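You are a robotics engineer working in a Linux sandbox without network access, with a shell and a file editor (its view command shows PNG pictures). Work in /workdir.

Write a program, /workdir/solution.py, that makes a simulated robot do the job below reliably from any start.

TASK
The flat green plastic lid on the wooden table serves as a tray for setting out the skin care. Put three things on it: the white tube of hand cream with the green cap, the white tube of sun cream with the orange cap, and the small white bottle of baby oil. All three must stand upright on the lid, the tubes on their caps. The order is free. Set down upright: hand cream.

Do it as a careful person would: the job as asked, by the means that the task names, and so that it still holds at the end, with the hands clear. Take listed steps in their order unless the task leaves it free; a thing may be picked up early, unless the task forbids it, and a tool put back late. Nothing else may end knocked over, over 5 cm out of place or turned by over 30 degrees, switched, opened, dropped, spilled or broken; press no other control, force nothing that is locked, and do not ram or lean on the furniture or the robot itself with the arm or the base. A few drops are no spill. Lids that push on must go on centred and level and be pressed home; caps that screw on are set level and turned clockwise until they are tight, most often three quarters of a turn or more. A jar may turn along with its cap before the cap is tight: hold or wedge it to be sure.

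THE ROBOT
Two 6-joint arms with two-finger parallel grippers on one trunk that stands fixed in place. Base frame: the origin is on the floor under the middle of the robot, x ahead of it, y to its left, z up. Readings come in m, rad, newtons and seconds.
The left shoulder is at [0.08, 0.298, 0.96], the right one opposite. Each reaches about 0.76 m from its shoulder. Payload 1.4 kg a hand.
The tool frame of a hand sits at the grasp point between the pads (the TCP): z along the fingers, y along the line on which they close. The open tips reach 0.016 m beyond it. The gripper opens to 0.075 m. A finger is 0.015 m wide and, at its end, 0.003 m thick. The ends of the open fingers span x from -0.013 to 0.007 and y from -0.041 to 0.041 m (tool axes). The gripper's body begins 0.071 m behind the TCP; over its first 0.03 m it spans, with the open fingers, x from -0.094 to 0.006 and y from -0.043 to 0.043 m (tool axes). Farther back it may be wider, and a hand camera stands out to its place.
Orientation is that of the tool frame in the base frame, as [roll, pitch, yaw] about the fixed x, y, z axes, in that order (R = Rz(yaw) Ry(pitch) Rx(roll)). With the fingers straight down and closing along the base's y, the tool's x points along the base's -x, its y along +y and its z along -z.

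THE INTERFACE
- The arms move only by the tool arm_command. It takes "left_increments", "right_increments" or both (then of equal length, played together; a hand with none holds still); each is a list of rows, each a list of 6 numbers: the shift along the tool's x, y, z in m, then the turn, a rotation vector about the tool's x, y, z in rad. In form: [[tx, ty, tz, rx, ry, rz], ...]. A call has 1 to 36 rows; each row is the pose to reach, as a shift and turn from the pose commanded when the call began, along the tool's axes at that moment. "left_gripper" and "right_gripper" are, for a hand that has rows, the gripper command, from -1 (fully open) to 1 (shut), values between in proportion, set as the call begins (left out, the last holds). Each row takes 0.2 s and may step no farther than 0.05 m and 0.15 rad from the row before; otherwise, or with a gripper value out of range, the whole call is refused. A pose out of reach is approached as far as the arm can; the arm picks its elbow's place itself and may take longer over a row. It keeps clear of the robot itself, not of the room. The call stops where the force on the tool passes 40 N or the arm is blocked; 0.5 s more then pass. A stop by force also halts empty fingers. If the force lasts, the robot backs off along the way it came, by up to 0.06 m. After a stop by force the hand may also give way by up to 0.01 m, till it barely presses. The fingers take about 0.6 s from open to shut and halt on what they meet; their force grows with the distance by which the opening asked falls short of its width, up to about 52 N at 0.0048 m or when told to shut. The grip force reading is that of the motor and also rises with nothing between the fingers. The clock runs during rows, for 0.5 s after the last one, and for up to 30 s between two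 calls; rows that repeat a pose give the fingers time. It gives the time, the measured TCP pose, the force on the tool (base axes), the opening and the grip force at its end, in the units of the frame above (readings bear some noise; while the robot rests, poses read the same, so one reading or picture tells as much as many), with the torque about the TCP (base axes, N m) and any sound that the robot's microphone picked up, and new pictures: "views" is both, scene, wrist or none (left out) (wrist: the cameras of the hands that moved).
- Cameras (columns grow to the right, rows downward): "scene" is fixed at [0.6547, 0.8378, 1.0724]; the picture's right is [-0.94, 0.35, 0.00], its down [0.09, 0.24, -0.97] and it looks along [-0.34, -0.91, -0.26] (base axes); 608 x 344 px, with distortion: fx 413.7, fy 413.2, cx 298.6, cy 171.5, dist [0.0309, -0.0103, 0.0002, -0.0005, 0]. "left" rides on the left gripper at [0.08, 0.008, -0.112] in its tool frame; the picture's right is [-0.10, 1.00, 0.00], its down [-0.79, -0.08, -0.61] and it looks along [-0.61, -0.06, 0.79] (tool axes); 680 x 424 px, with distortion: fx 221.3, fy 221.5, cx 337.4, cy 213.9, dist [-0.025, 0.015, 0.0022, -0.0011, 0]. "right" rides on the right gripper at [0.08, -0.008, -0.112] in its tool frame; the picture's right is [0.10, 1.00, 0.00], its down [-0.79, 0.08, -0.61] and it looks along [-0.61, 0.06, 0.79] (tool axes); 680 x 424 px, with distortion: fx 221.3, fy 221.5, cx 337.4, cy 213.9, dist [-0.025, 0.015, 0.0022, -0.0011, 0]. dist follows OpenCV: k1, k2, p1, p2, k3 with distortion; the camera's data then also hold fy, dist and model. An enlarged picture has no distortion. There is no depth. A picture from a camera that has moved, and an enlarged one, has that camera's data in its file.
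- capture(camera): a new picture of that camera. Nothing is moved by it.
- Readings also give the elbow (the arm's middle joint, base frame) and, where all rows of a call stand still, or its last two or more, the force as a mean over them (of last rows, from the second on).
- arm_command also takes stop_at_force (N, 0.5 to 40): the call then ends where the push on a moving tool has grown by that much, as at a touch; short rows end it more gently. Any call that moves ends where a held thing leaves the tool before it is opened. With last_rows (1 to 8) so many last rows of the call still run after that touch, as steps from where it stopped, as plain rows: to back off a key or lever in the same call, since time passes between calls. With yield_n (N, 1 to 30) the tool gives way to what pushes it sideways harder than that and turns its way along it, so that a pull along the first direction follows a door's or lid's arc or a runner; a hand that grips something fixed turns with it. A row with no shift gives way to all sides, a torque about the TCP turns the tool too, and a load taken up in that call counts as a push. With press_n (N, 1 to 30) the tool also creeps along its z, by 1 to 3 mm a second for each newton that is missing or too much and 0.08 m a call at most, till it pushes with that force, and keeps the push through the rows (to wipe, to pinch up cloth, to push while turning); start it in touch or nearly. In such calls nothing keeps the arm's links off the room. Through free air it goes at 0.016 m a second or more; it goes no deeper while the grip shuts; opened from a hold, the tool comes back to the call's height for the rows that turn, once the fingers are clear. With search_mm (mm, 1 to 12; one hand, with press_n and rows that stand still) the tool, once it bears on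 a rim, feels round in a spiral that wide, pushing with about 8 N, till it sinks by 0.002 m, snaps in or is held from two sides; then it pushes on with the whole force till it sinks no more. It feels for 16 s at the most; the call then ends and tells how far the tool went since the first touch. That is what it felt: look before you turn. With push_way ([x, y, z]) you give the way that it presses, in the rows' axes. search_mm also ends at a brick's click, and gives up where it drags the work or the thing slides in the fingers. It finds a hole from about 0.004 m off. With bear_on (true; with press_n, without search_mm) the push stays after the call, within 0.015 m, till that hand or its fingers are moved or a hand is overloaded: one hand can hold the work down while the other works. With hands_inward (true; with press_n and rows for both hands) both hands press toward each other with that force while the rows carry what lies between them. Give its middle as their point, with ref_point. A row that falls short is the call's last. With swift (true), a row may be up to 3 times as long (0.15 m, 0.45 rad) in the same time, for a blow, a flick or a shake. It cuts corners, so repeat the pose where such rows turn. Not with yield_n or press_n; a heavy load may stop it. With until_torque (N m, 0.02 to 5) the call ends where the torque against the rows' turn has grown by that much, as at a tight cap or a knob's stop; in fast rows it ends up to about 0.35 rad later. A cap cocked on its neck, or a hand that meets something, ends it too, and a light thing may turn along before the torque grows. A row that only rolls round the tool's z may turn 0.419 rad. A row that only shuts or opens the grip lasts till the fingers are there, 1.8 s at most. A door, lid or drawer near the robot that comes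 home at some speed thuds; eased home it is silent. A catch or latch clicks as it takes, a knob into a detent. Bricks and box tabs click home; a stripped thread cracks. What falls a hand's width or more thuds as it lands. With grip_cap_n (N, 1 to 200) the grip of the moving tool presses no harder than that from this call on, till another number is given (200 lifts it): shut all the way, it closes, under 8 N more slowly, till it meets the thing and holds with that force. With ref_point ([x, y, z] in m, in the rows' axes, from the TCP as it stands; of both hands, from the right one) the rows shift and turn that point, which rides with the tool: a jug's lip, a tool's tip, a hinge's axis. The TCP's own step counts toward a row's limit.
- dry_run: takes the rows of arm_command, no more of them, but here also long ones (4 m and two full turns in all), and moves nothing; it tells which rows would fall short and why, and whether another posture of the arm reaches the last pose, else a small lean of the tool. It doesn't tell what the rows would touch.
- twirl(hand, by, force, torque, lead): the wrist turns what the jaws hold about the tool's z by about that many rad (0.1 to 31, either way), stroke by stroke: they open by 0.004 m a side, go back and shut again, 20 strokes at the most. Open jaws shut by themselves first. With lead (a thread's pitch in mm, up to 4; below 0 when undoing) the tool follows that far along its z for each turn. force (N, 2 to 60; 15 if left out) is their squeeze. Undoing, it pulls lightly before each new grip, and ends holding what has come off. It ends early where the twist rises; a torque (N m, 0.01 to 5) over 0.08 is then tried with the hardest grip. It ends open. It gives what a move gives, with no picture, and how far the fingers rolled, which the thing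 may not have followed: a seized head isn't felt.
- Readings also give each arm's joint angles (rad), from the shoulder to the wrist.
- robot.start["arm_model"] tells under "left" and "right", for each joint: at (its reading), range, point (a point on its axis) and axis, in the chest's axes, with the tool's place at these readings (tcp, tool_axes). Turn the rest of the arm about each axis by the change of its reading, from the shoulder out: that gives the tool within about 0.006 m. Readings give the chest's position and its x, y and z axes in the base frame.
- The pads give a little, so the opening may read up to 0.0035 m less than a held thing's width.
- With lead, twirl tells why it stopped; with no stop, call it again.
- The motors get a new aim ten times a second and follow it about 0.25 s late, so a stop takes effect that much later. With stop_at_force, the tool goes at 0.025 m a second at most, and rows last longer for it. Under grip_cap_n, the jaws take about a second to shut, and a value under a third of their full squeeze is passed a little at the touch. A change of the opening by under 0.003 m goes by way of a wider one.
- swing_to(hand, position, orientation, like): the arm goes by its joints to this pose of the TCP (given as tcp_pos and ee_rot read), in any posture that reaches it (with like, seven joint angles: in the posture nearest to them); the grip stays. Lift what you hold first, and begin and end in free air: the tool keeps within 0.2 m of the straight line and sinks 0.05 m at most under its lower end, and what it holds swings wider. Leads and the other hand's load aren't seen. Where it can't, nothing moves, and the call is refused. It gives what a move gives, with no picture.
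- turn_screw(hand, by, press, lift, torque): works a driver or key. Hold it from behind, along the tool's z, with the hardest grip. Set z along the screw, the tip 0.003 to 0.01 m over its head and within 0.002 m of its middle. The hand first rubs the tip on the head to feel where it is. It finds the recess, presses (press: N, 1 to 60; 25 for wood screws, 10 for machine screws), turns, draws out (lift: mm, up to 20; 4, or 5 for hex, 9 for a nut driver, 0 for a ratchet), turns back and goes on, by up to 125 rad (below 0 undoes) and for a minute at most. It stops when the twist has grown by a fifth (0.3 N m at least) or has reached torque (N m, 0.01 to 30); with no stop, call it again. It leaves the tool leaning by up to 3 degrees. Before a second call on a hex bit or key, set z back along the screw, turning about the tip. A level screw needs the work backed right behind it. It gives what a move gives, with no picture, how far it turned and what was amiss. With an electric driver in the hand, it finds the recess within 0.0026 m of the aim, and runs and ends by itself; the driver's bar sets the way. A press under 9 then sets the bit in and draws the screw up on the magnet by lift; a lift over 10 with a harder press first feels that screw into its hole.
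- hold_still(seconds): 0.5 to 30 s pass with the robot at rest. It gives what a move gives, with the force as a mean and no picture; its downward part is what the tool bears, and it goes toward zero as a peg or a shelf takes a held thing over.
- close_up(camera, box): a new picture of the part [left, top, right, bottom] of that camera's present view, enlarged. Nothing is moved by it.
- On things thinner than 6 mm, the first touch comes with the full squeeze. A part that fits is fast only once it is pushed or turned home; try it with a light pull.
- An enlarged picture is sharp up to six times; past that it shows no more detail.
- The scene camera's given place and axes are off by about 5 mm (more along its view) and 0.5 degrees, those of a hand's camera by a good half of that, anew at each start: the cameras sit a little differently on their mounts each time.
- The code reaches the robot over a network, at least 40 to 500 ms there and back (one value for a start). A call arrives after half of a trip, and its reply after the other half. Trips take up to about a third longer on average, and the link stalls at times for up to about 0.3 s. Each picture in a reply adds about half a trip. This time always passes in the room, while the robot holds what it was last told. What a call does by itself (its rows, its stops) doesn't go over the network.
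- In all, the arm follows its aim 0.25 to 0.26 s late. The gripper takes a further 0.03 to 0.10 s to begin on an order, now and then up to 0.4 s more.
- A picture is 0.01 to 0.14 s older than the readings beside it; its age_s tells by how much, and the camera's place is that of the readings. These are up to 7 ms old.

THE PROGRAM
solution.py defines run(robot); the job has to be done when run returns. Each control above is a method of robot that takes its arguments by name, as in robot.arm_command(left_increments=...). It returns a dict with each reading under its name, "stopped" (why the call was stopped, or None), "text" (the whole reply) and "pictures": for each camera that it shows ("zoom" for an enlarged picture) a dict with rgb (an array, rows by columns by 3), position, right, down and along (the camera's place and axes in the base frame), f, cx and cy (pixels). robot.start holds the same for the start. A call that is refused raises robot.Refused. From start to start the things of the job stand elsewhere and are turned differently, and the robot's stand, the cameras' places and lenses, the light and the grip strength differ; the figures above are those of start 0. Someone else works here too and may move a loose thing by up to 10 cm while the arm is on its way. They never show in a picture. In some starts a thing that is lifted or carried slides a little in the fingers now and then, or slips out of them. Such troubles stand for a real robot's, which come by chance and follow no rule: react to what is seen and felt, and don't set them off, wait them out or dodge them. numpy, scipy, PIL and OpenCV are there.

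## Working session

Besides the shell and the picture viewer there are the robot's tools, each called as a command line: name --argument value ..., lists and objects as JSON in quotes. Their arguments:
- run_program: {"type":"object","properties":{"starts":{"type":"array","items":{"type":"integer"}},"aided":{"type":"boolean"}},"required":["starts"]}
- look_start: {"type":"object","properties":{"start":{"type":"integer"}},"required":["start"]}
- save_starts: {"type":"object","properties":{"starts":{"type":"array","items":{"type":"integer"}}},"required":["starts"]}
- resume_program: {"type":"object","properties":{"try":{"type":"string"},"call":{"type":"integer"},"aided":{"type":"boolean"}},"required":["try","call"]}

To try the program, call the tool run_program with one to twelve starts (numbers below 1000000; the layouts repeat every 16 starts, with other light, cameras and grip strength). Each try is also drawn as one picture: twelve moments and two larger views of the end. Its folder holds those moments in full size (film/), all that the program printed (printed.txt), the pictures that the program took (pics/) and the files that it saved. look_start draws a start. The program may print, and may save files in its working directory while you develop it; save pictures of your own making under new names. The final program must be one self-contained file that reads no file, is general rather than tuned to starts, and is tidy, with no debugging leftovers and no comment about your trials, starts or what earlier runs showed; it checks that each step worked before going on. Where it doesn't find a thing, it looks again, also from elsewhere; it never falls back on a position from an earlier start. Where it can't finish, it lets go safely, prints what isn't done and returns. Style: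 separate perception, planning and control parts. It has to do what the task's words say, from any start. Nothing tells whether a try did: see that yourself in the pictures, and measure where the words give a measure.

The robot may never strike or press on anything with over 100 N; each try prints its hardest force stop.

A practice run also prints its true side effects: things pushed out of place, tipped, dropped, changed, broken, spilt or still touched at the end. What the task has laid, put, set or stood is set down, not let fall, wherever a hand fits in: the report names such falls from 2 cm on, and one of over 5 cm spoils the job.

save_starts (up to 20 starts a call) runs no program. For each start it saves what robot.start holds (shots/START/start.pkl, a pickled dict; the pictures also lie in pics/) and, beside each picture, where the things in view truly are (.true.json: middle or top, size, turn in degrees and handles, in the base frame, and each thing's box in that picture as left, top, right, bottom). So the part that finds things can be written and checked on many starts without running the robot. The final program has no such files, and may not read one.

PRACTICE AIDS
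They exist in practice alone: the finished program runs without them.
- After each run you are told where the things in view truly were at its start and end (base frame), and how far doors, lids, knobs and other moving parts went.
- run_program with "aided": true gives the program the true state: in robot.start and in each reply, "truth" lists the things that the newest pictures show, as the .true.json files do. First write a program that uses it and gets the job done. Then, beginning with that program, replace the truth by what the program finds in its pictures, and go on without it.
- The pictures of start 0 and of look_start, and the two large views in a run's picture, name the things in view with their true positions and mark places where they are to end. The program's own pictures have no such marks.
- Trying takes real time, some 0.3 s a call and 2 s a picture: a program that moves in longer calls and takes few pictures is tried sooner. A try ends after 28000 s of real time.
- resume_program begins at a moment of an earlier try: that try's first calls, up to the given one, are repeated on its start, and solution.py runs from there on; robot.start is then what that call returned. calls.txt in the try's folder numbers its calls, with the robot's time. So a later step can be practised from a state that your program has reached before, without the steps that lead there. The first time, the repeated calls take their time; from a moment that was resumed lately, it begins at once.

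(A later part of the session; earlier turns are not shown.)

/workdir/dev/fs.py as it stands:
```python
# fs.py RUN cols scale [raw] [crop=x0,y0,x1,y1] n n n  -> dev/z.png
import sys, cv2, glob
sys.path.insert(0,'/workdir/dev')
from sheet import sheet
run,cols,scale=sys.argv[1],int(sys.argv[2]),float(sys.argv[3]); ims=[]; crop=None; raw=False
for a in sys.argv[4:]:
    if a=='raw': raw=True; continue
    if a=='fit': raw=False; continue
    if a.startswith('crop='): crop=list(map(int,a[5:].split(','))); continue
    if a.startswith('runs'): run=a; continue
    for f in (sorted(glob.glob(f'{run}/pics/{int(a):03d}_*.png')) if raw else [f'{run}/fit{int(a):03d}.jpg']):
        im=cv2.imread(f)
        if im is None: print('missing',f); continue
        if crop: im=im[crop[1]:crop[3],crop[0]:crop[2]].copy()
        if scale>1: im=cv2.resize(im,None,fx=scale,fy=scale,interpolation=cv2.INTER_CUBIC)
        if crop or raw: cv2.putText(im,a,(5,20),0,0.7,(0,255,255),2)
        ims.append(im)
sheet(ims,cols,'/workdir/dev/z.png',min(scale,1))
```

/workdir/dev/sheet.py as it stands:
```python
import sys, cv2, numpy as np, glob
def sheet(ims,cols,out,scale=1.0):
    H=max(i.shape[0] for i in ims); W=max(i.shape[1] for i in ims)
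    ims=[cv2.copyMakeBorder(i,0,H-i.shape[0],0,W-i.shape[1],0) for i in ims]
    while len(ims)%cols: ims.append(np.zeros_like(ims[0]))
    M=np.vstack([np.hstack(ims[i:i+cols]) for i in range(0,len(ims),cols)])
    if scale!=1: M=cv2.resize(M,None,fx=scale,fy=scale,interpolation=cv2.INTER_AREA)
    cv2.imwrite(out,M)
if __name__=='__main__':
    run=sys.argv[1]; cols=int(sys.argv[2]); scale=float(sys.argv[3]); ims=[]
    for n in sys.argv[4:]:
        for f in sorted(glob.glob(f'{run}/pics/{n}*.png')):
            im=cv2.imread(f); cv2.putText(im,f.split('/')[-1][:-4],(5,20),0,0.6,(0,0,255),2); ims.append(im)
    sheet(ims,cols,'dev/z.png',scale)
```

run_program --starts '[3,2,4,5,6,7,8,9]' --aided true

```text
start 3: the program ran to its end; ended at 1502 s after 209 calls; force stops 0; side effects: nail remover tipped; nail remover was dropped, not set down; picture: runs/015_start3/film.png
truly, at the start (base frame, m): hand cream tube middle [0.424, -0.137, 0.822], turned -15.0 degrees; green box lid middle [0.65, 0.113, 0.759], turned -90.0 degrees; sun cream tube middle [0.427, 0.083, 0.822], turned 50.0 degrees; baby oil bottle middle [0.454, 0.3, 0.818], turned 116.0 degrees; lid middle [0.454, 0.3, 0.879], turned 116.0 degrees; clamp light button middle [0.303, 0.523, 0.846], slid to -0.0 (shut 0.0, open 0.003)
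truly, at the end (base frame, m): hand cream tube middle [0.424, -0.137, 0.822], turned -15.0 degrees; green box lid middle [0.65, 0.113, 0.759], turned -90.0 degrees; sun cream tube middle [0.423, 0.074, 0.822], turned 46.0 degrees
truly, parts that move: clamp light button slides from 0 (shut) to 3 (open) mm: -0 at the start, -0 to -0 on the way, -0 at the end
Trying again: the baby oil isn't seen where it should be.
Trying again: the baby oil isn't seen where it should be.
Trying again: the baby oil isn't seen where it should be.
Trying again: the baby oil isn't seen where it should be.
Trying again: the baby oil isn't seen where it should be.
Trying again: the baby oil isn't seen where it should be.
Trying again: the baby oil isn't seen where it should be.
Trying again: the baby oil isn't seen where it should be.
Trying again: the baby oil isn't seen where it should be.
Trying again: the baby oil isn't seen where it should be.
Trying again: the baby oil isn't seen where it should be.
Trying again: the baby oil isn't seen where it should be.
Not done: the hand cream doesn't stand on the tray.
Not done: the sun cream doesn't stand on the tray.
Not done: the baby oil doesn't stand on the tray.

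start 2: the program ran to its end; ended at 406 s after 180 calls; force stops 0; side effects: none; picture: runs/015_start2/film.png
truly, at the start (base frame, m): hand cream tube middle [0.639, -0.046, 0.822], turned 99.0 degrees; green box lid middle [0.7, 0.205, 0.759], turned -90.0 degrees; sun cream tube middle [0.459, 0.159, 0.822], turned -69.0 degrees; baby oil bottle middle [0.472, 0.291, 0.818], turned 129.0 degrees; lid middle [0.472, 0.291, 0.879], turned 129.0 degrees; clamp light button middle [0.353, 0.523, 0.846], slid to -0.0 (shut 0.0, open 0.003)
truly, at the end (base frame, m): hand cream tube middle [0.652, 0.099, 0.835], turned 161.0 degrees; green box lid middle [0.7, 0.205, 0.759], turned -90.0 degrees; sun cream tube middle [0.643, 0.207, 0.835], turned -13.0 degrees; baby oil bottle middle [0.702, 0.312, 0.832], turned 92.0 degrees; clamp light button middle [0.353, 0.523, 0.846], slid to -0.0 (shut 0.0, open 0.003); lid middle [0.702, 0.312, 0.893], turned 92.0 degrees
truly, parts that move: clamp light button slides from 0 (shut) to 3 (open) mm: -0 at the start, -0 to -0 on the way, -0 at the end
Trying again: the baby oil isn't seen where it should be.

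start 4: the program ran to its end; ended at 594 s after 110 calls; force stops 0; side effects: cream tube tipped; picture: runs/015_start4/film.png
truly, at the start (base frame, m): hand cream tube middle [0.455, -0.144, 0.822], turned -153.0 degrees; green box lid middle [0.604, 0.07, 0.759], turned -90.0 degrees; sun cream tube middle [0.393, -0.046, 0.822], turned 75.0 degrees; baby oil bottle middle [0.392, 0.04, 0.818], turned -130.0 degrees; lid middle [0.392, 0.04, 0.879], turned -130.0 degrees
truly, at the end (base frame, m): hand cream tube middle [0.609, -0.032, 0.835], turned -157.0 degrees; green box lid middle [0.605, 0.07, 0.759], turned -90.0 degrees; sun cream tube middle [0.436, 0.016, 0.765], turned -179.0 degrees; baby oil bottle middle [0.39, 0.047, 0.818], turned -134.0 degrees; lid middle [0.39, 0.047, 0.879], turned -134.0 degrees
truly, parts that move: clamp light button slides from 0 (shut) to 3 (open) mm: -0 at the start, -0 to -0 on the way, -0 at the end
Trying again: what the left hand holds has slid in its fingers.
Not done: the sun cream doesn't stand on the tray.
Not done: the baby oil doesn't stand on the tray.

start 5: the program ran to its end; ended at 761 s after 168 calls; force stops 0; side effects: nail remover tipped; picture: runs/015_start5/film.png
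truly, at the start (base frame, m): hand cream tube middle [0.39, -0.255, 0.822], turned -24.0 degrees; green box lid middle [0.65, -0.071, 0.759], turned -90.0 degrees; sun cream tube middle [0.432, -0.164, 0.822], turned 15.0 degrees; baby oil bottle middle [0.414, 0.021, 0.818], turned -71.0 degrees; lid middle [0.414, 0.021, 0.879], turned -71.0 degrees
truly, at the end (base frame, m): hand cream tube middle [0.66, -0.175, 0.835], turned 5.0 degrees; green box lid middle [0.65, -0.071, 0.759], turned -90.0 degrees; sun cream tube middle [0.432, -0.164, 0.822], turned 15.0 degrees
truly, parts that move: clamp light button slides from 0 (shut) to 3 (open) mm: -0 at the start, -0 to -0 on the way, -0 at the end
Trying again: the baby oil isn't seen where it should be.
Trying again: the baby oil isn't seen where it should be.
Trying again: the baby oil isn't seen where it should be.
Trying again: the baby oil isn't seen where it should be.
Trying again: the baby oil isn't seen where it should be.
Trying again: the baby oil isn't seen where it should be.
Trying again: the baby oil isn't seen where it should be.
Trying again: the baby oil isn't seen where it should be.
Trying again: the baby oil isn't seen where it should be.
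Trying again: the baby oil isn't seen where it should be.
Trying again: the baby oil isn't seen where it should be.
Trying again: the baby oil isn't seen where it should be.
Not done: the sun cream doesn't stand on the tray.
Not done: the baby oil doesn't stand on the tray.

start 6: the program ran to its end; ended at 625 s after 180 calls; force stops 0; side effects: cream tube tipped; picture: runs/015_start6/film.png
truly, at the start (base frame, m): hand cream tube middle [0.386, -0.015, 0.822], turned 66.0 degrees; green box lid middle [0.6, 0.232, 0.759], turned -90.0 degrees; sun cream tube middle [0.422, 0.136, 0.822], turned 76.0 degrees; baby oil bottle middle [0.406, 0.411, 0.818], turned -108.0 degrees; lid middle [0.406, 0.411, 0.879], turned -108.0 degrees
truly, at the end (base frame, m): hand cream tube middle [0.386, -0.015, 0.822], turned 66.0 degrees; green box lid middle [0.6, 0.232, 0.759], turned -90.0 degrees; sun cream tube middle [0.362, 0.151, 0.765], turned 171.0 degrees; baby oil bottle middle [0.406, 0.411, 0.818], turned -108.0 degrees; lid middle [0.406, 0.411, 0.879], turned -108.0 degrees
Trying again: the sun cream isn't seen in the hand.
Trying again: the sun cream isn't seen where it should be.
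Trying again: the sun cream isn't seen where it should be.
Trying again: the sun cream isn't seen in the hand.
Trying again: the sun cream or its neighbours aren't as they were.
Trying again: the left hand can't reach the sun cream this way.
Trying again: the left hand can't reach the sun cream this way.
Trying again: the left hand can't reach the sun cream this way.
Trying again: the left hand can't reach the sun cream this way.
Trying again: the left hand can't reach the sun cream this way.
Trying again: the left hand can't reach the sun cream this way.
Trying again: the left hand can't reach the sun cream this way.
Trying again: the left hand can't reach the sun cream this way.
Trying again: the left hand can't reach the sun cream this way.
Trying again: the left hand can't reach the sun cream this way.
Trying again: the left hand can't reach the sun cream this way.
Trying again: the left hand can't reach the sun cream this way.
Trying again: the left hand can't reach the sun cream this way.
Trying again: the left hand can't reach the sun cream this way.
Trying again: the left hand can't reach the sun cream this way.
Not done: the hand cream doesn't stand on the tray.
Not done: the sun cream doesn't stand on the tray.
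Not done: the baby oil doesn't stand on the tray.

start 7: the program ran to its end; ended at 377 s after 187 calls; force stops 0; side effects: none; picture: runs/015_start7/film.png
truly, at the start (base frame, m): hand cream tube middle [0.476, -0.141, 0.822], turned 150.0 degrees; green box lid middle [0.65, 0.027, 0.759], turned -90.0 degrees; sun cream tube middle [0.43, 0.017, 0.822], turned -147.0 degrees; baby oil bottle middle [0.473, 0.105, 0.818], turned 14.0 degrees; lid middle [0.473, 0.105, 0.879], turned 14.0 degrees; clamp light button middle [0.303, 0.573, 0.846], slid to -0.0 (shut 0.0, open 0.003)
truly, at the end (base frame, m): hand cream tube middle [0.606, -0.078, 0.835], turned -164.0 degrees; green box lid middle [0.651, 0.027, 0.759], turned -90.0 degrees; sun cream tube middle [0.637, 0.006, 0.835], turned 119.0 degrees; baby oil bottle middle [0.63, 0.133, 0.832], turned 23.0 degrees; lid middle [0.63, 0.133, 0.893], turned 23.0 degrees
truly, parts that move: clamp light button slides from 0 (shut) to 3 (open) mm: -0 at the start, -0 to -0 on the way, -0 at the end
Trying again: no way to a free spot for the sun cream.

start 8: the program ran to its end; ended at 224 s after 102 calls; force stops 0; side effects: cream tube tipped; picture: runs/015_start8/film.png
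truly, at the start (base frame, m): hand cream tube middle [0.504, -0.143, 0.822], turned 2.0 degrees; green box lid middle [0.712, 0.12, 0.759], turned -90.0 degrees; sun cream tube middle [0.436, 0.134, 0.822], turned 90.0 degrees; baby oil bottle middle [0.405, 0.215, 0.818], turned -178.0 degrees; lid middle [0.405, 0.215, 0.879], turned -178.0 degrees
truly, at the end (base frame, m): hand cream tube middle [0.504, -0.143, 0.822], turned 2.0 degrees; green box lid middle [0.715, 0.12, 0.759], turned -90.0 degrees; sun cream tube middle [0.493, 0.042, 0.765], turned 171.0 degrees; baby oil bottle middle [0.405, 0.215, 0.818], turned -178.0 degrees; lid middle [0.405, 0.215, 0.879], turned -178.0 degrees
truly, parts that move: clamp light button slides from 0 (shut) to 3 (open) mm: -0 at the start, -0 to -0 on the way, -0 at the end
Trying again: the left hand can't reach the sun cream this way.
Trying again: the left hand can't reach the sun cream this way.
Trying again: the left hand can't reach the sun cream this way.
Trying again: the left hand can't reach the sun cream this way.
Trying again: the left hand can't reach the sun cream this way.
Trying again: the left hand can't reach the sun cream this way.
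Trying again: the left hand can't reach the sun cream this way.
Trying again: the left hand can't reach the sun cream this way.
Trying again: the left hand can't reach the sun cream this way.
Trying again: the left hand can't reach the sun cream this way.
Trying again: the left hand can't reach the sun cream this way.
Trying again: the left hand can't reach the sun cream this way.
Trying again: the left hand can't reach the sun cream this way.
Trying again: the left hand can't reach the sun cream this way.
Trying again: the left hand can't reach the sun cream this way.
Trying again: the left hand can't reach the sun cream this way.
Trying again: the left hand can't reach the sun cream this way.
Trying again: the left hand can't reach the sun cream this way.
Trying again: the left hand can't reach the sun cream this way.
Trying again: the left hand can't reach the sun cream this way.
Trying again: the left hand can't reach the sun cream this way.
Trying again: the left hand can't reach the sun cream this way.
Not done: the hand cream doesn't stand on the tray.
Not done: the sun cream doesn't stand on the tray.
Not done: the baby oil doesn't stand on the tray.

start 9: the program ran to its end; ended at 323 s after 153 calls; force stops 0; side effects: none; picture: runs/015_start9/film.png
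truly, at the start (base frame, m): hand cream tube middle [0.413, -0.227, 0.822], turned 27.0 degrees; green box lid middle [0.65, -0.023, 0.759], turned -90.0 degrees; sun cream tube middle [0.394, -0.064, 0.822], turned -116.0 degrees; baby oil bottle middle [0.406, 0.051, 0.818], turned -3.0 degrees; lid middle [0.406, 0.051, 0.879], turned -3.0 degrees
truly, at the end (base frame, m): hand cream tube middle [0.636, -0.124, 0.835], turned 12.0 degrees; green box lid middle [0.655, -0.021, 0.759], turned -90.0 degrees; sun cream tube middle [0.639, 0.002, 0.835], turned 60.0 degrees; baby oil bottle middle [0.614, 0.085, 0.832], turned 13.0 degrees
truly, parts that move: clamp light button slides from 0 (shut) to 3 (open) mm: -0 at the start, -0 to -0 on the way, -0 at the end
```

```bash
cd /workdir && show(){ echo "#### $1"; sed -n '/TIP/,$p' runs/015_start$1/log.txt | grep -v "  go r \[\(300\|290\)\|  go l \[\(300\|290\)" | sed 's/ miss\[.*gap/ gap/; s/ tray=1 d\[[^]]*\]//' | cut -c1-200 | sed -n "$2"; }; show 3 1,22p; show 5 1,14p; show 4 1,16p; show 8 1,16p
```

```text
#### 3
 24   50.4 TIP baby oil heading -93.4669287321318 from -0.1215 2
 27   57.7   go l [526 168 850] az-12 t35 gap47.6
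 28   59.6    TRUTH moved sun cream tube [0.427, 0.083, 0.822] -> [0.423, 0.074, 0.822] 46.0 0
 29   63.4    SOUND ['heard: thud, thud']
 29   63.4   go l [526 168 950] az-12 t35 gap74.8
 29   63.4 TOPPLED {'name': 'baby oil bottle', 'centre': [-0.035, 0.189, 0.069], 'size': [0.048, 0.048, 0.133], 'yaw': 76.0, 'tilt': 90, 'foot_top_z': [0.039, 0.099]}
 30   63.4 look scene | hand 0.78/0.8 e[1 2]0 | sun  1.14/1.0 e[1 3]4 | baby 0.00/0.0/0.57 ? -
 30   63.4 == survey
 31   84.5   go l [531 166 968] az-12 t37 gap74.8
 33   87.2 look left | hand 1.23/1.0 e[3 2]0 | sun  1.10/1.0 e[2 3]-1 | baby 0.00/0.0/0.66 ? -
 36  110.9 look right | hand 1.02/1.0 e[-0 1]0 | sun  0.92/0.9 e[0 4]-1 | baby 0.00/0.0/0.67 ? -
 37  110.9 look scene | hand 0.94/0.6 e[-0 1]0 | sun  1.14/1.0 e[0 1]-1 | baby 0.00/0.0/0.74 ? -
 39  150.4   go l [370 195 1050] az-13 t25 gap74.8
 40  150.4 look left | hand 1.26/1.0 e[2 3]0 | sun  1.12/1.0 e[1 3]-1 | baby 0.00/0.0/0.71 e[496 -588] LIES90/90
 42  172.1   go r [370 -195 1050] az35 t25 gap74.8
 43  172.1 look right | hand 1.06/1.0 e[-0 1]0 | sun  0.91/1.0 e[-0 3]-1
 43  172.1 == reach_for baby oil right out(0.02, 0.065) gap0.075
 45  194.6   go r [451 -355 960] az-70 t40 gap74.8
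 46  194.6 look right tray=0 d[0 0 0 0 0 0] | baby 0.31/0.7 ? e[496 -588] LIES90/90
 46  194.6 SETBACK the baby oil isn't seen where it should be
 46  194.6 == survey
 49  207.6 look left | hand 1.21/1.0 e[2 2]0 | sun  1.10/1.0 e[2 3]-1 | baby 0.00/0.0/0.62 ? -
#### 5
 53  102.5 TIP baby oil heading 91.40484805663361 from -0.0715 4
 56  108.8   go l [571 64 850] az-33 t57 gap47.6
 58  114.3    SOUND ['heard: thud, thud, thud, thud']
 58  114.3   go l [571 64 950] az-33 t57 gap75.0
 58  114.3 TOPPLED {'name': 'baby oil bottle', 'centre': [-0.029, 0.492, 0.068], 'size': [0.048, 0.048, 0.133], 'yaw': -103.0, 'tilt': 151, 'foot_top_z': [-0.007, 0.142]}
 59  114.3    TRUTH moved baby oil bottle [-0.029, 0.492, 0.068] -> [-0.093, 0.572, 0.057] -161.0 92
 59  114.3 look scene | hand 1.23/1.0 e[0 1]-0 | sun  1.04/1.0 e[-1 1]-0 | baby 0.00/0.0/0.50 ? -
 59  114.3 == survey
 60  133.7    TRUTH moved baby oil bottle [-0.093, 0.572, 0.057] -> [-0.39, 0.576, 0.024] 5.0 90
 60  133.7   go l [577 62 968] az-34 t58 gap75.0
 62  136.7 look left | hand 1.09/1.0 e[1 -0]-0 | sun  1.17/1.0 e[1 2]-0 | baby 0.00/0.0/0.69 e[833 -967] LIES90/90
 65  155.8 look right | hand 1.00/1.0 e[3 1]-0 | sun  0.97/1.0 e[-0 1]-0 | baby 0.13/1.0 ? e[833 -967] LIES90/90
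 65  155.8 == reach_for baby oil right out(0.05, 0.05) gap0.075
 67  167.8   go r [428 -466 953] az80 t-31 gap74.9
#### 4
 31   62.3 TIP sun cream heading -74.00007017884208 from -0.1565 4
 34   69.0   go r [459 85 846] az29 t47 gap22.0
 36   74.5   go r [459 85 946] az29 t47 gap74.8
 36   74.5 TOPPLED {'name': 'sun cream tube', 'centre': [0.437, 0.021, 0.777], 'size': [0.062, 0.04, 0.14], 'yaw': 176.0, 'tilt': 86, 'foot_top_z': [0.736, 0.818]}
 37   74.5 look scene | hand 0.89/0.6 ? e[13 5]-2 | sun  0.00/0.0/0.57 ? - | baby 1.13/1.0 e[2 1]
 37   74.5 == survey
 38   95.6   go r [463 87 966] az30 t48 gap74.8
 41  101.9 look left | hand 1.14/1.0 e[5 1]-2 | baby 1.06/1.0 e[2 2]
 44  127.7 look right | hand 1.00/1.0 e[4 -0]-2 | baby 0.87/1.0 e[1 -1]
 45  127.7 look scene | hand 0.88/0.6 e[4 -0]-2 | sun  0.00/0.0/0.67 ? - | baby 1.13/1.0 e[2 2]
 47  168.1   go l [370 195 1050] az-21 t25 gap75.0
 48  168.1 look left | hand 1.18/1.0 e[2 0]-2 | sun  0.00/0.0/0.65 ? - | baby 1.00/1.0 e[2 2]
 50  190.5   go r [370 -195 1050] az35 t25 gap74.8
 51  190.5 look right | hand 0.96/1.0 e[2 -1]-2 | baby 0.69/1.0 e[2 -0]
 52  190.5 look scene | hand 0.89/0.6 e[2 -1]-2 | sun  0.00/0.0/0.66 ? - | baby 1.13/1.0 e[2 2]
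 54  230.6   go l [270 335 1070] az2 t25 gap75.0
#### 8
 35   74.2 TIP sun cream heading -143.67645206490502 from -0.1215 2
 38   80.7   go l [558 86 858] az5 t65 gap20.5
 40   86.7   go l [558 86 958] az5 t65 gap75.0
 40   86.7 TOPPLED {'name': 'sun cream tube', 'centre': [0.49, 0.149, 0.765], 'size': [0.062, 0.04, 0.14], 'yaw': -79.0, 'tilt': 99, 'foot_top_z': [0.733, 0.796]}
 41   86.7 look scene | hand 0.92/1.0 e[1 -0]3 | sun  0.00/0.0/0.75 ? - | baby 0.76/0.9 e[1 -1]
 41   86.7 == survey
 42  110.3   go l [562 85 987] az6 t66 gap75.0
 44  113.2 look left | hand 1.08/1.0 e[3 -0]3 | sun  0.00/0.0/1.14 e[-1 2]1 LIES101/99 | baby 0.77/1.0 e[2 1]
 47  139.3 look right | hand 0.90/1.0 e[2 0]3 | sun  1.15/0.9 e[-1 -1]1 LIES101/99 | baby 0.68/1.0 e[1 2]
 47  139.3 == reach_for sun cream left out(0.05, 0.05) gap0.075
 50  151.9   go l [453 130 961] az15 t16 gap75.0
 51  151.9 look left | sun  1.22/1.0 e[1 1]0 LIES101/99 | baby 0.64/1.0/0.64 e[1 0]
 52  156.4   go l [469 136 831] az14 t16 gap75.0
 53  156.4 look left | sun  1.02/1.0 e[1 0]-0 LIES101/99 | baby 0.51/1.0/0.56 e[1 -0]
 54  161.0   go l [518 148 781] az14 t16 gap75.0
 55  162.5   go l [518 148 781] az14 t16 gap75.0
```

```bash
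cd /workdir && show(){ echo "#### $1"; sed -n '/TIP/,$p' runs/015_start$1/log.txt | grep -v "  go r \[\(300\|290\)\|  go l \[\(300\|290\)" | sed 's/ miss\[.*gap/ gap/; s/ tray=1 d\[[^]]*\]//' | cut -c1-${3:-200} | sed -n "$2"; }; show 8 17,44p 420; show 6 1,60p 260;  python3 dev/fs.py runs/015_start4 3 0.9 41 44 48 51 runs/015_start8 51 53
```

```text
#### 8
 56  164.1   go l [518 148 781] az14 t16 gap75.0
 57  164.1 look left | sun  0.91/0.9 e[2 -1]-0 LIES101/99 | baby 0.00/0.4 ? e[1 -0]
 57  164.1 == take
 58  169.6   shut -> 0.0439
 60  172.7   go l [517 147 814] az14 t16 gap43.9
 60  172.7 == carry
 61  172.7 look left || held q0.77 z-23 lean100.1 hold[2 7 46] t85 TRUE z-25 tilt99
 66  182.9   go l [499 20 816] az-41 t16 gap43.9
 71  190.9   go l [482 14 816] az-96 t16 gap43.9
 72  190.9 look left || held q1.02 z-22 lean97.7 hold[2 8 45] t84 TRUE z-26 tilt98
 72  190.9 == set_down
 73  194.8   go l [482 14 787] az-96 t18 gap43.2
 74  194.8 look left || held q0.86 z-50 lean99.3 hold[2 9 44] t82 TRUE z-54 tilt99
 75  198.7   go l [482 15 774] az-96 t19 gap43.2
 75  198.7 == let_go
 77  204.1   go l [492 62 831] az-96 t19 gap74.9
 78  204.1 look left | hand 0.74/0.5 e[2 0]3 | sun  1.09/1.0 e[0 -1]0 LIES101/99
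 79  208.7   go l [493 77 961] az-96 t19 gap74.9
 79  208.7 == reach_for sun cream left out(0.05, 0.05) gap0.075
 80  208.7    !! dry_run None ['left hand would fall short: row 1, 2, 3 (row 1: joint 6 at its end (1 is at the shoulder); short by 0.079 m and 2.129 rad; another posture of the arm reaches the last pose)']
 80  208.7 SETBACK the left hand can't reach the sun cream this way
 80  208.7 == reach_for sun cream left out(0.05, 0.05) gap0.075
 81  208.7    !! dry_run None ['left hand would fall short: row 1, 2, 3 (row 1: joint 6 at its end (1 is at the shoulder); short by 0.079 m and 2.129 rad; another posture of the arm reaches the last pose)']
 81  208.7 SETBACK the left hand can't reach the sun cream this way
 81  208.7 == reach_for sun cream left out(0.05, 0.05) gap0.075
 82  208.7    !! dry_run None ['left hand would fall short: row 1, 2, 3 (row 1: joint 6 at its end (1 is at the shoulder); short by 0.079 m and 2.129 rad; another posture of the arm reaches the last pose)']
 82  208.7 SETBACK the left hand can't reach the sun cream this way
 82  208.7 == reach_for sun cream left out(0.05, 0.05) gap0.075
#### 6
 26   56.9 TIP sun cream heading -143.67645206490502 from -0.1215 2
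 29   63.1   go l [446 208 852] az-5 t57 gap23.6
 31   68.7   go l [446 208 952] az-5 t57 gap75.2
 31   68.7 TOPPLED {'name': 'sun cream tube', 'centre': [0.372, 0.23, 0.777], 'size': [0.062, 0.04, 0.14], 'yaw': 124.0, 'tilt': 85, 'foot_top_z': [0.738, 0.816]}
 32   68.7 look scene | hand 1.06/1.0 e[2 2]-1 | sun  0.00/0.0/0.90 e[1 -7]-15 LIES101/85 | baby 1.09/1.0 e[1 -1]
 32   68.7 == survey
 34   92.6 look left | hand 1.13/1.0 e[2 1]-1 | sun  0.62/0.8/0.63 e[-0 -0]-27 LIES101/85 | baby 0.76/1.0 e[0 -1]
 37  105.5 look right | hand 0.92/1.0 e[2 0]-1 | sun  0.89/1.0 e[-0 6]-40 LIES101/85 | baby 0.56/1.0/0.61 e[4 -1]
 37  105.5 == reach_for sun cream left out(0.05, 0.05) gap0.075
 40  118.1   go l [306 245 951] az-6 t6 gap75.2
 41  118.1 look left | hand 1.23/1.0 e[2 0]-1 | sun  0.76/1.0 e[3 6]-35 LIES101/85 | baby 0.80/1.0 e[0 0]
 42  122.0   go l [324 241 821] az-1 t6 gap75.2
 43  122.0 look left tray=0 d[-1 1 0 -0 -1 0] | hand 1.04/0.7 e[4 -0]-1 | sun  0.70/1.0 e[2 5]-32 LIES101/85 | baby 0.72/1.0 e[1 3]
 44  126.6   go l [373 239 771] az2 t6 gap75.2
 45  126.6 look left tray=0 d[-4 1 6 0 -0 0] | sun  0.62/0.9 e[6 4]-27 LIES101/85 | baby 0.00/0.4 ? e[1 3]
 46  142.5   go l [377 237 771] az7 t6 gap75.2
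 47  143.7   go l [377 237 771] az7 t6 gap75.1
 48  144.9   go l [377 237 771] az7 t6 gap75.1
 49  144.9 look left tray=0 d[0 0 -1 0 0 0] | sun  0.50/0.9 e[5 2]-26 LIES101/85 | baby 0.67/0.5/0.67 ? e[1 3]
 50  162.2   go l [376 236 771] az8 t6 gap75.2
 51  163.4   go l [376 236 771] az8 t6 gap75.2
 52  164.7   go l [376 236 771] az8 t6 gap75.2
 53  164.7 look left tray=0 d[0 -2 -1 -1 -0 -0] | sun  0.59/1.0 e[4 7]-34 LIES101/85 | baby 0.64/0.5/0.69 e[1 3]
 53  164.7 == take
 54  184.2   shut -> 0.0354
 56  187.2   go l [377 237 815] az8 t6 gap35.4
 57  188.6   go l [377 237 815] az8 t6 gap35.4
 58  189.8   go l [377 237 815] az8 t6 gap35.4
 58  189.8 == carry
 59  189.8    held quality 0.43444169495324636
 59  189.8 SETBACK the sun cream isn't seen in the hand
 59  189.8 == put_aside
 61  194.8   go l [380 236 771] az8 t6 gap35.4
 61  194.8 == let_go
 63  199.4   go l [335 228 827] az8 t7 gap74.9
 64  199.4 look left tray=0 d[5 4 -3 -1 0 -0] | hand 0.94/0.5 e[5 -3]-1 | sun  0.66/1.0/0.68 e[2 2]-27 LIES101/85 | baby 0.78/0.9 e[1 1] || held q0.43 z-28 lean101.5 hold[-1 11 65] t95 TRUE z-45 tilt85
 65  213.6   go l [335 228 827] az8 t7 gap74.9
 66  216.0   go l [320 226 952] az8 t7 gap74.9
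 66  216.0 == reach_for sun cream left out(0.05, 0.05) gap0.075
 68  223.9   go l [314 227 951] az9 t16 gap74.9
 69  223.9 look left | hand 1.20/1.0 e[2 2]-1 | sun  0.72/1.0 e[-1 1]-26 LIES101/85 | baby 0.80/1.0 e[1 1]
 70  228.0   go l [327 228 821] az10 t16 gap74.9
 71  228.0 look left tray=0 d[-1 -0 -0 0 -1 -0] | hand 0.96/0.5 e[2 2]-1 | sun  0.61/1.0/0.61 e[-1 2]-27 LIES101/85 | baby 0.74/0.8 e[1 3]
 72  244.7   go l [376 237 771] az9 t16 gap74.9
 73  244.7 look left | sun  0.47/1.0 ? e[-1 2]-27 LIES101/85 | baby 0.77/0.6 e[-0 0]
 73  244.7 SETBACK the sun cream isn't seen where it should be
 74  262.3   go l [327 229 821] az9 t16 gap74.9
 75  264.7   go l [312 227 951] az9 t16 gap74.9
 75  264.7 == survey
 77  266.5 look left | hand 1.15/1.0 e[1 3]-1 | sun  0.00/0.0/0.70 e[0 0]-26 LIES101/85 | baby 0.75/1.0 e[0 -0]
 80  292.5 look right | hand 0.92/1.0 e[1 -0]-1 | sun  0.91/1.0 e[1 10]-44 LIES101/85 | baby 0.66/1.0/0.63 e[3 0]
 80  292.5 == reach_for sun cream left out(0.05, 0.05) gap0.075
 83  306.4   go l [336 251 951] az-8 t16 gap74.9
 84  306.4 look left | hand 1.21/1.0 e[1 1]-1 | sun  0.70/1.0 e[-1 5]-35 LIES101/85 | baby 0.88/1.0 e[1 0]
 85  310.5   go l [348 240 821] az1 t16 gap74.9
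 86  310.5 look left tray=0 d[-1 3 2 -1 -0 -0] | hand 0.94/0.6 e[1 1]-1 | sun  0.66/1.0/0.63 e[-2 4]-28 LIES101/85 | baby 0.79/1.0 e[-0 2]
 87  330.5   go l [398 242 771] az8 t16 gap74.9
 88  331.9   go l [398 242 771] az8 t16 gap74.8
 89  333.1   go l [398 242 771] az8 t16 gap74.9
 90  333.1 look left | sun  0.41/0.8 ? e[-2 4]-28 LIES101/85 | baby 0.72/0.5 e[-0 2]
```

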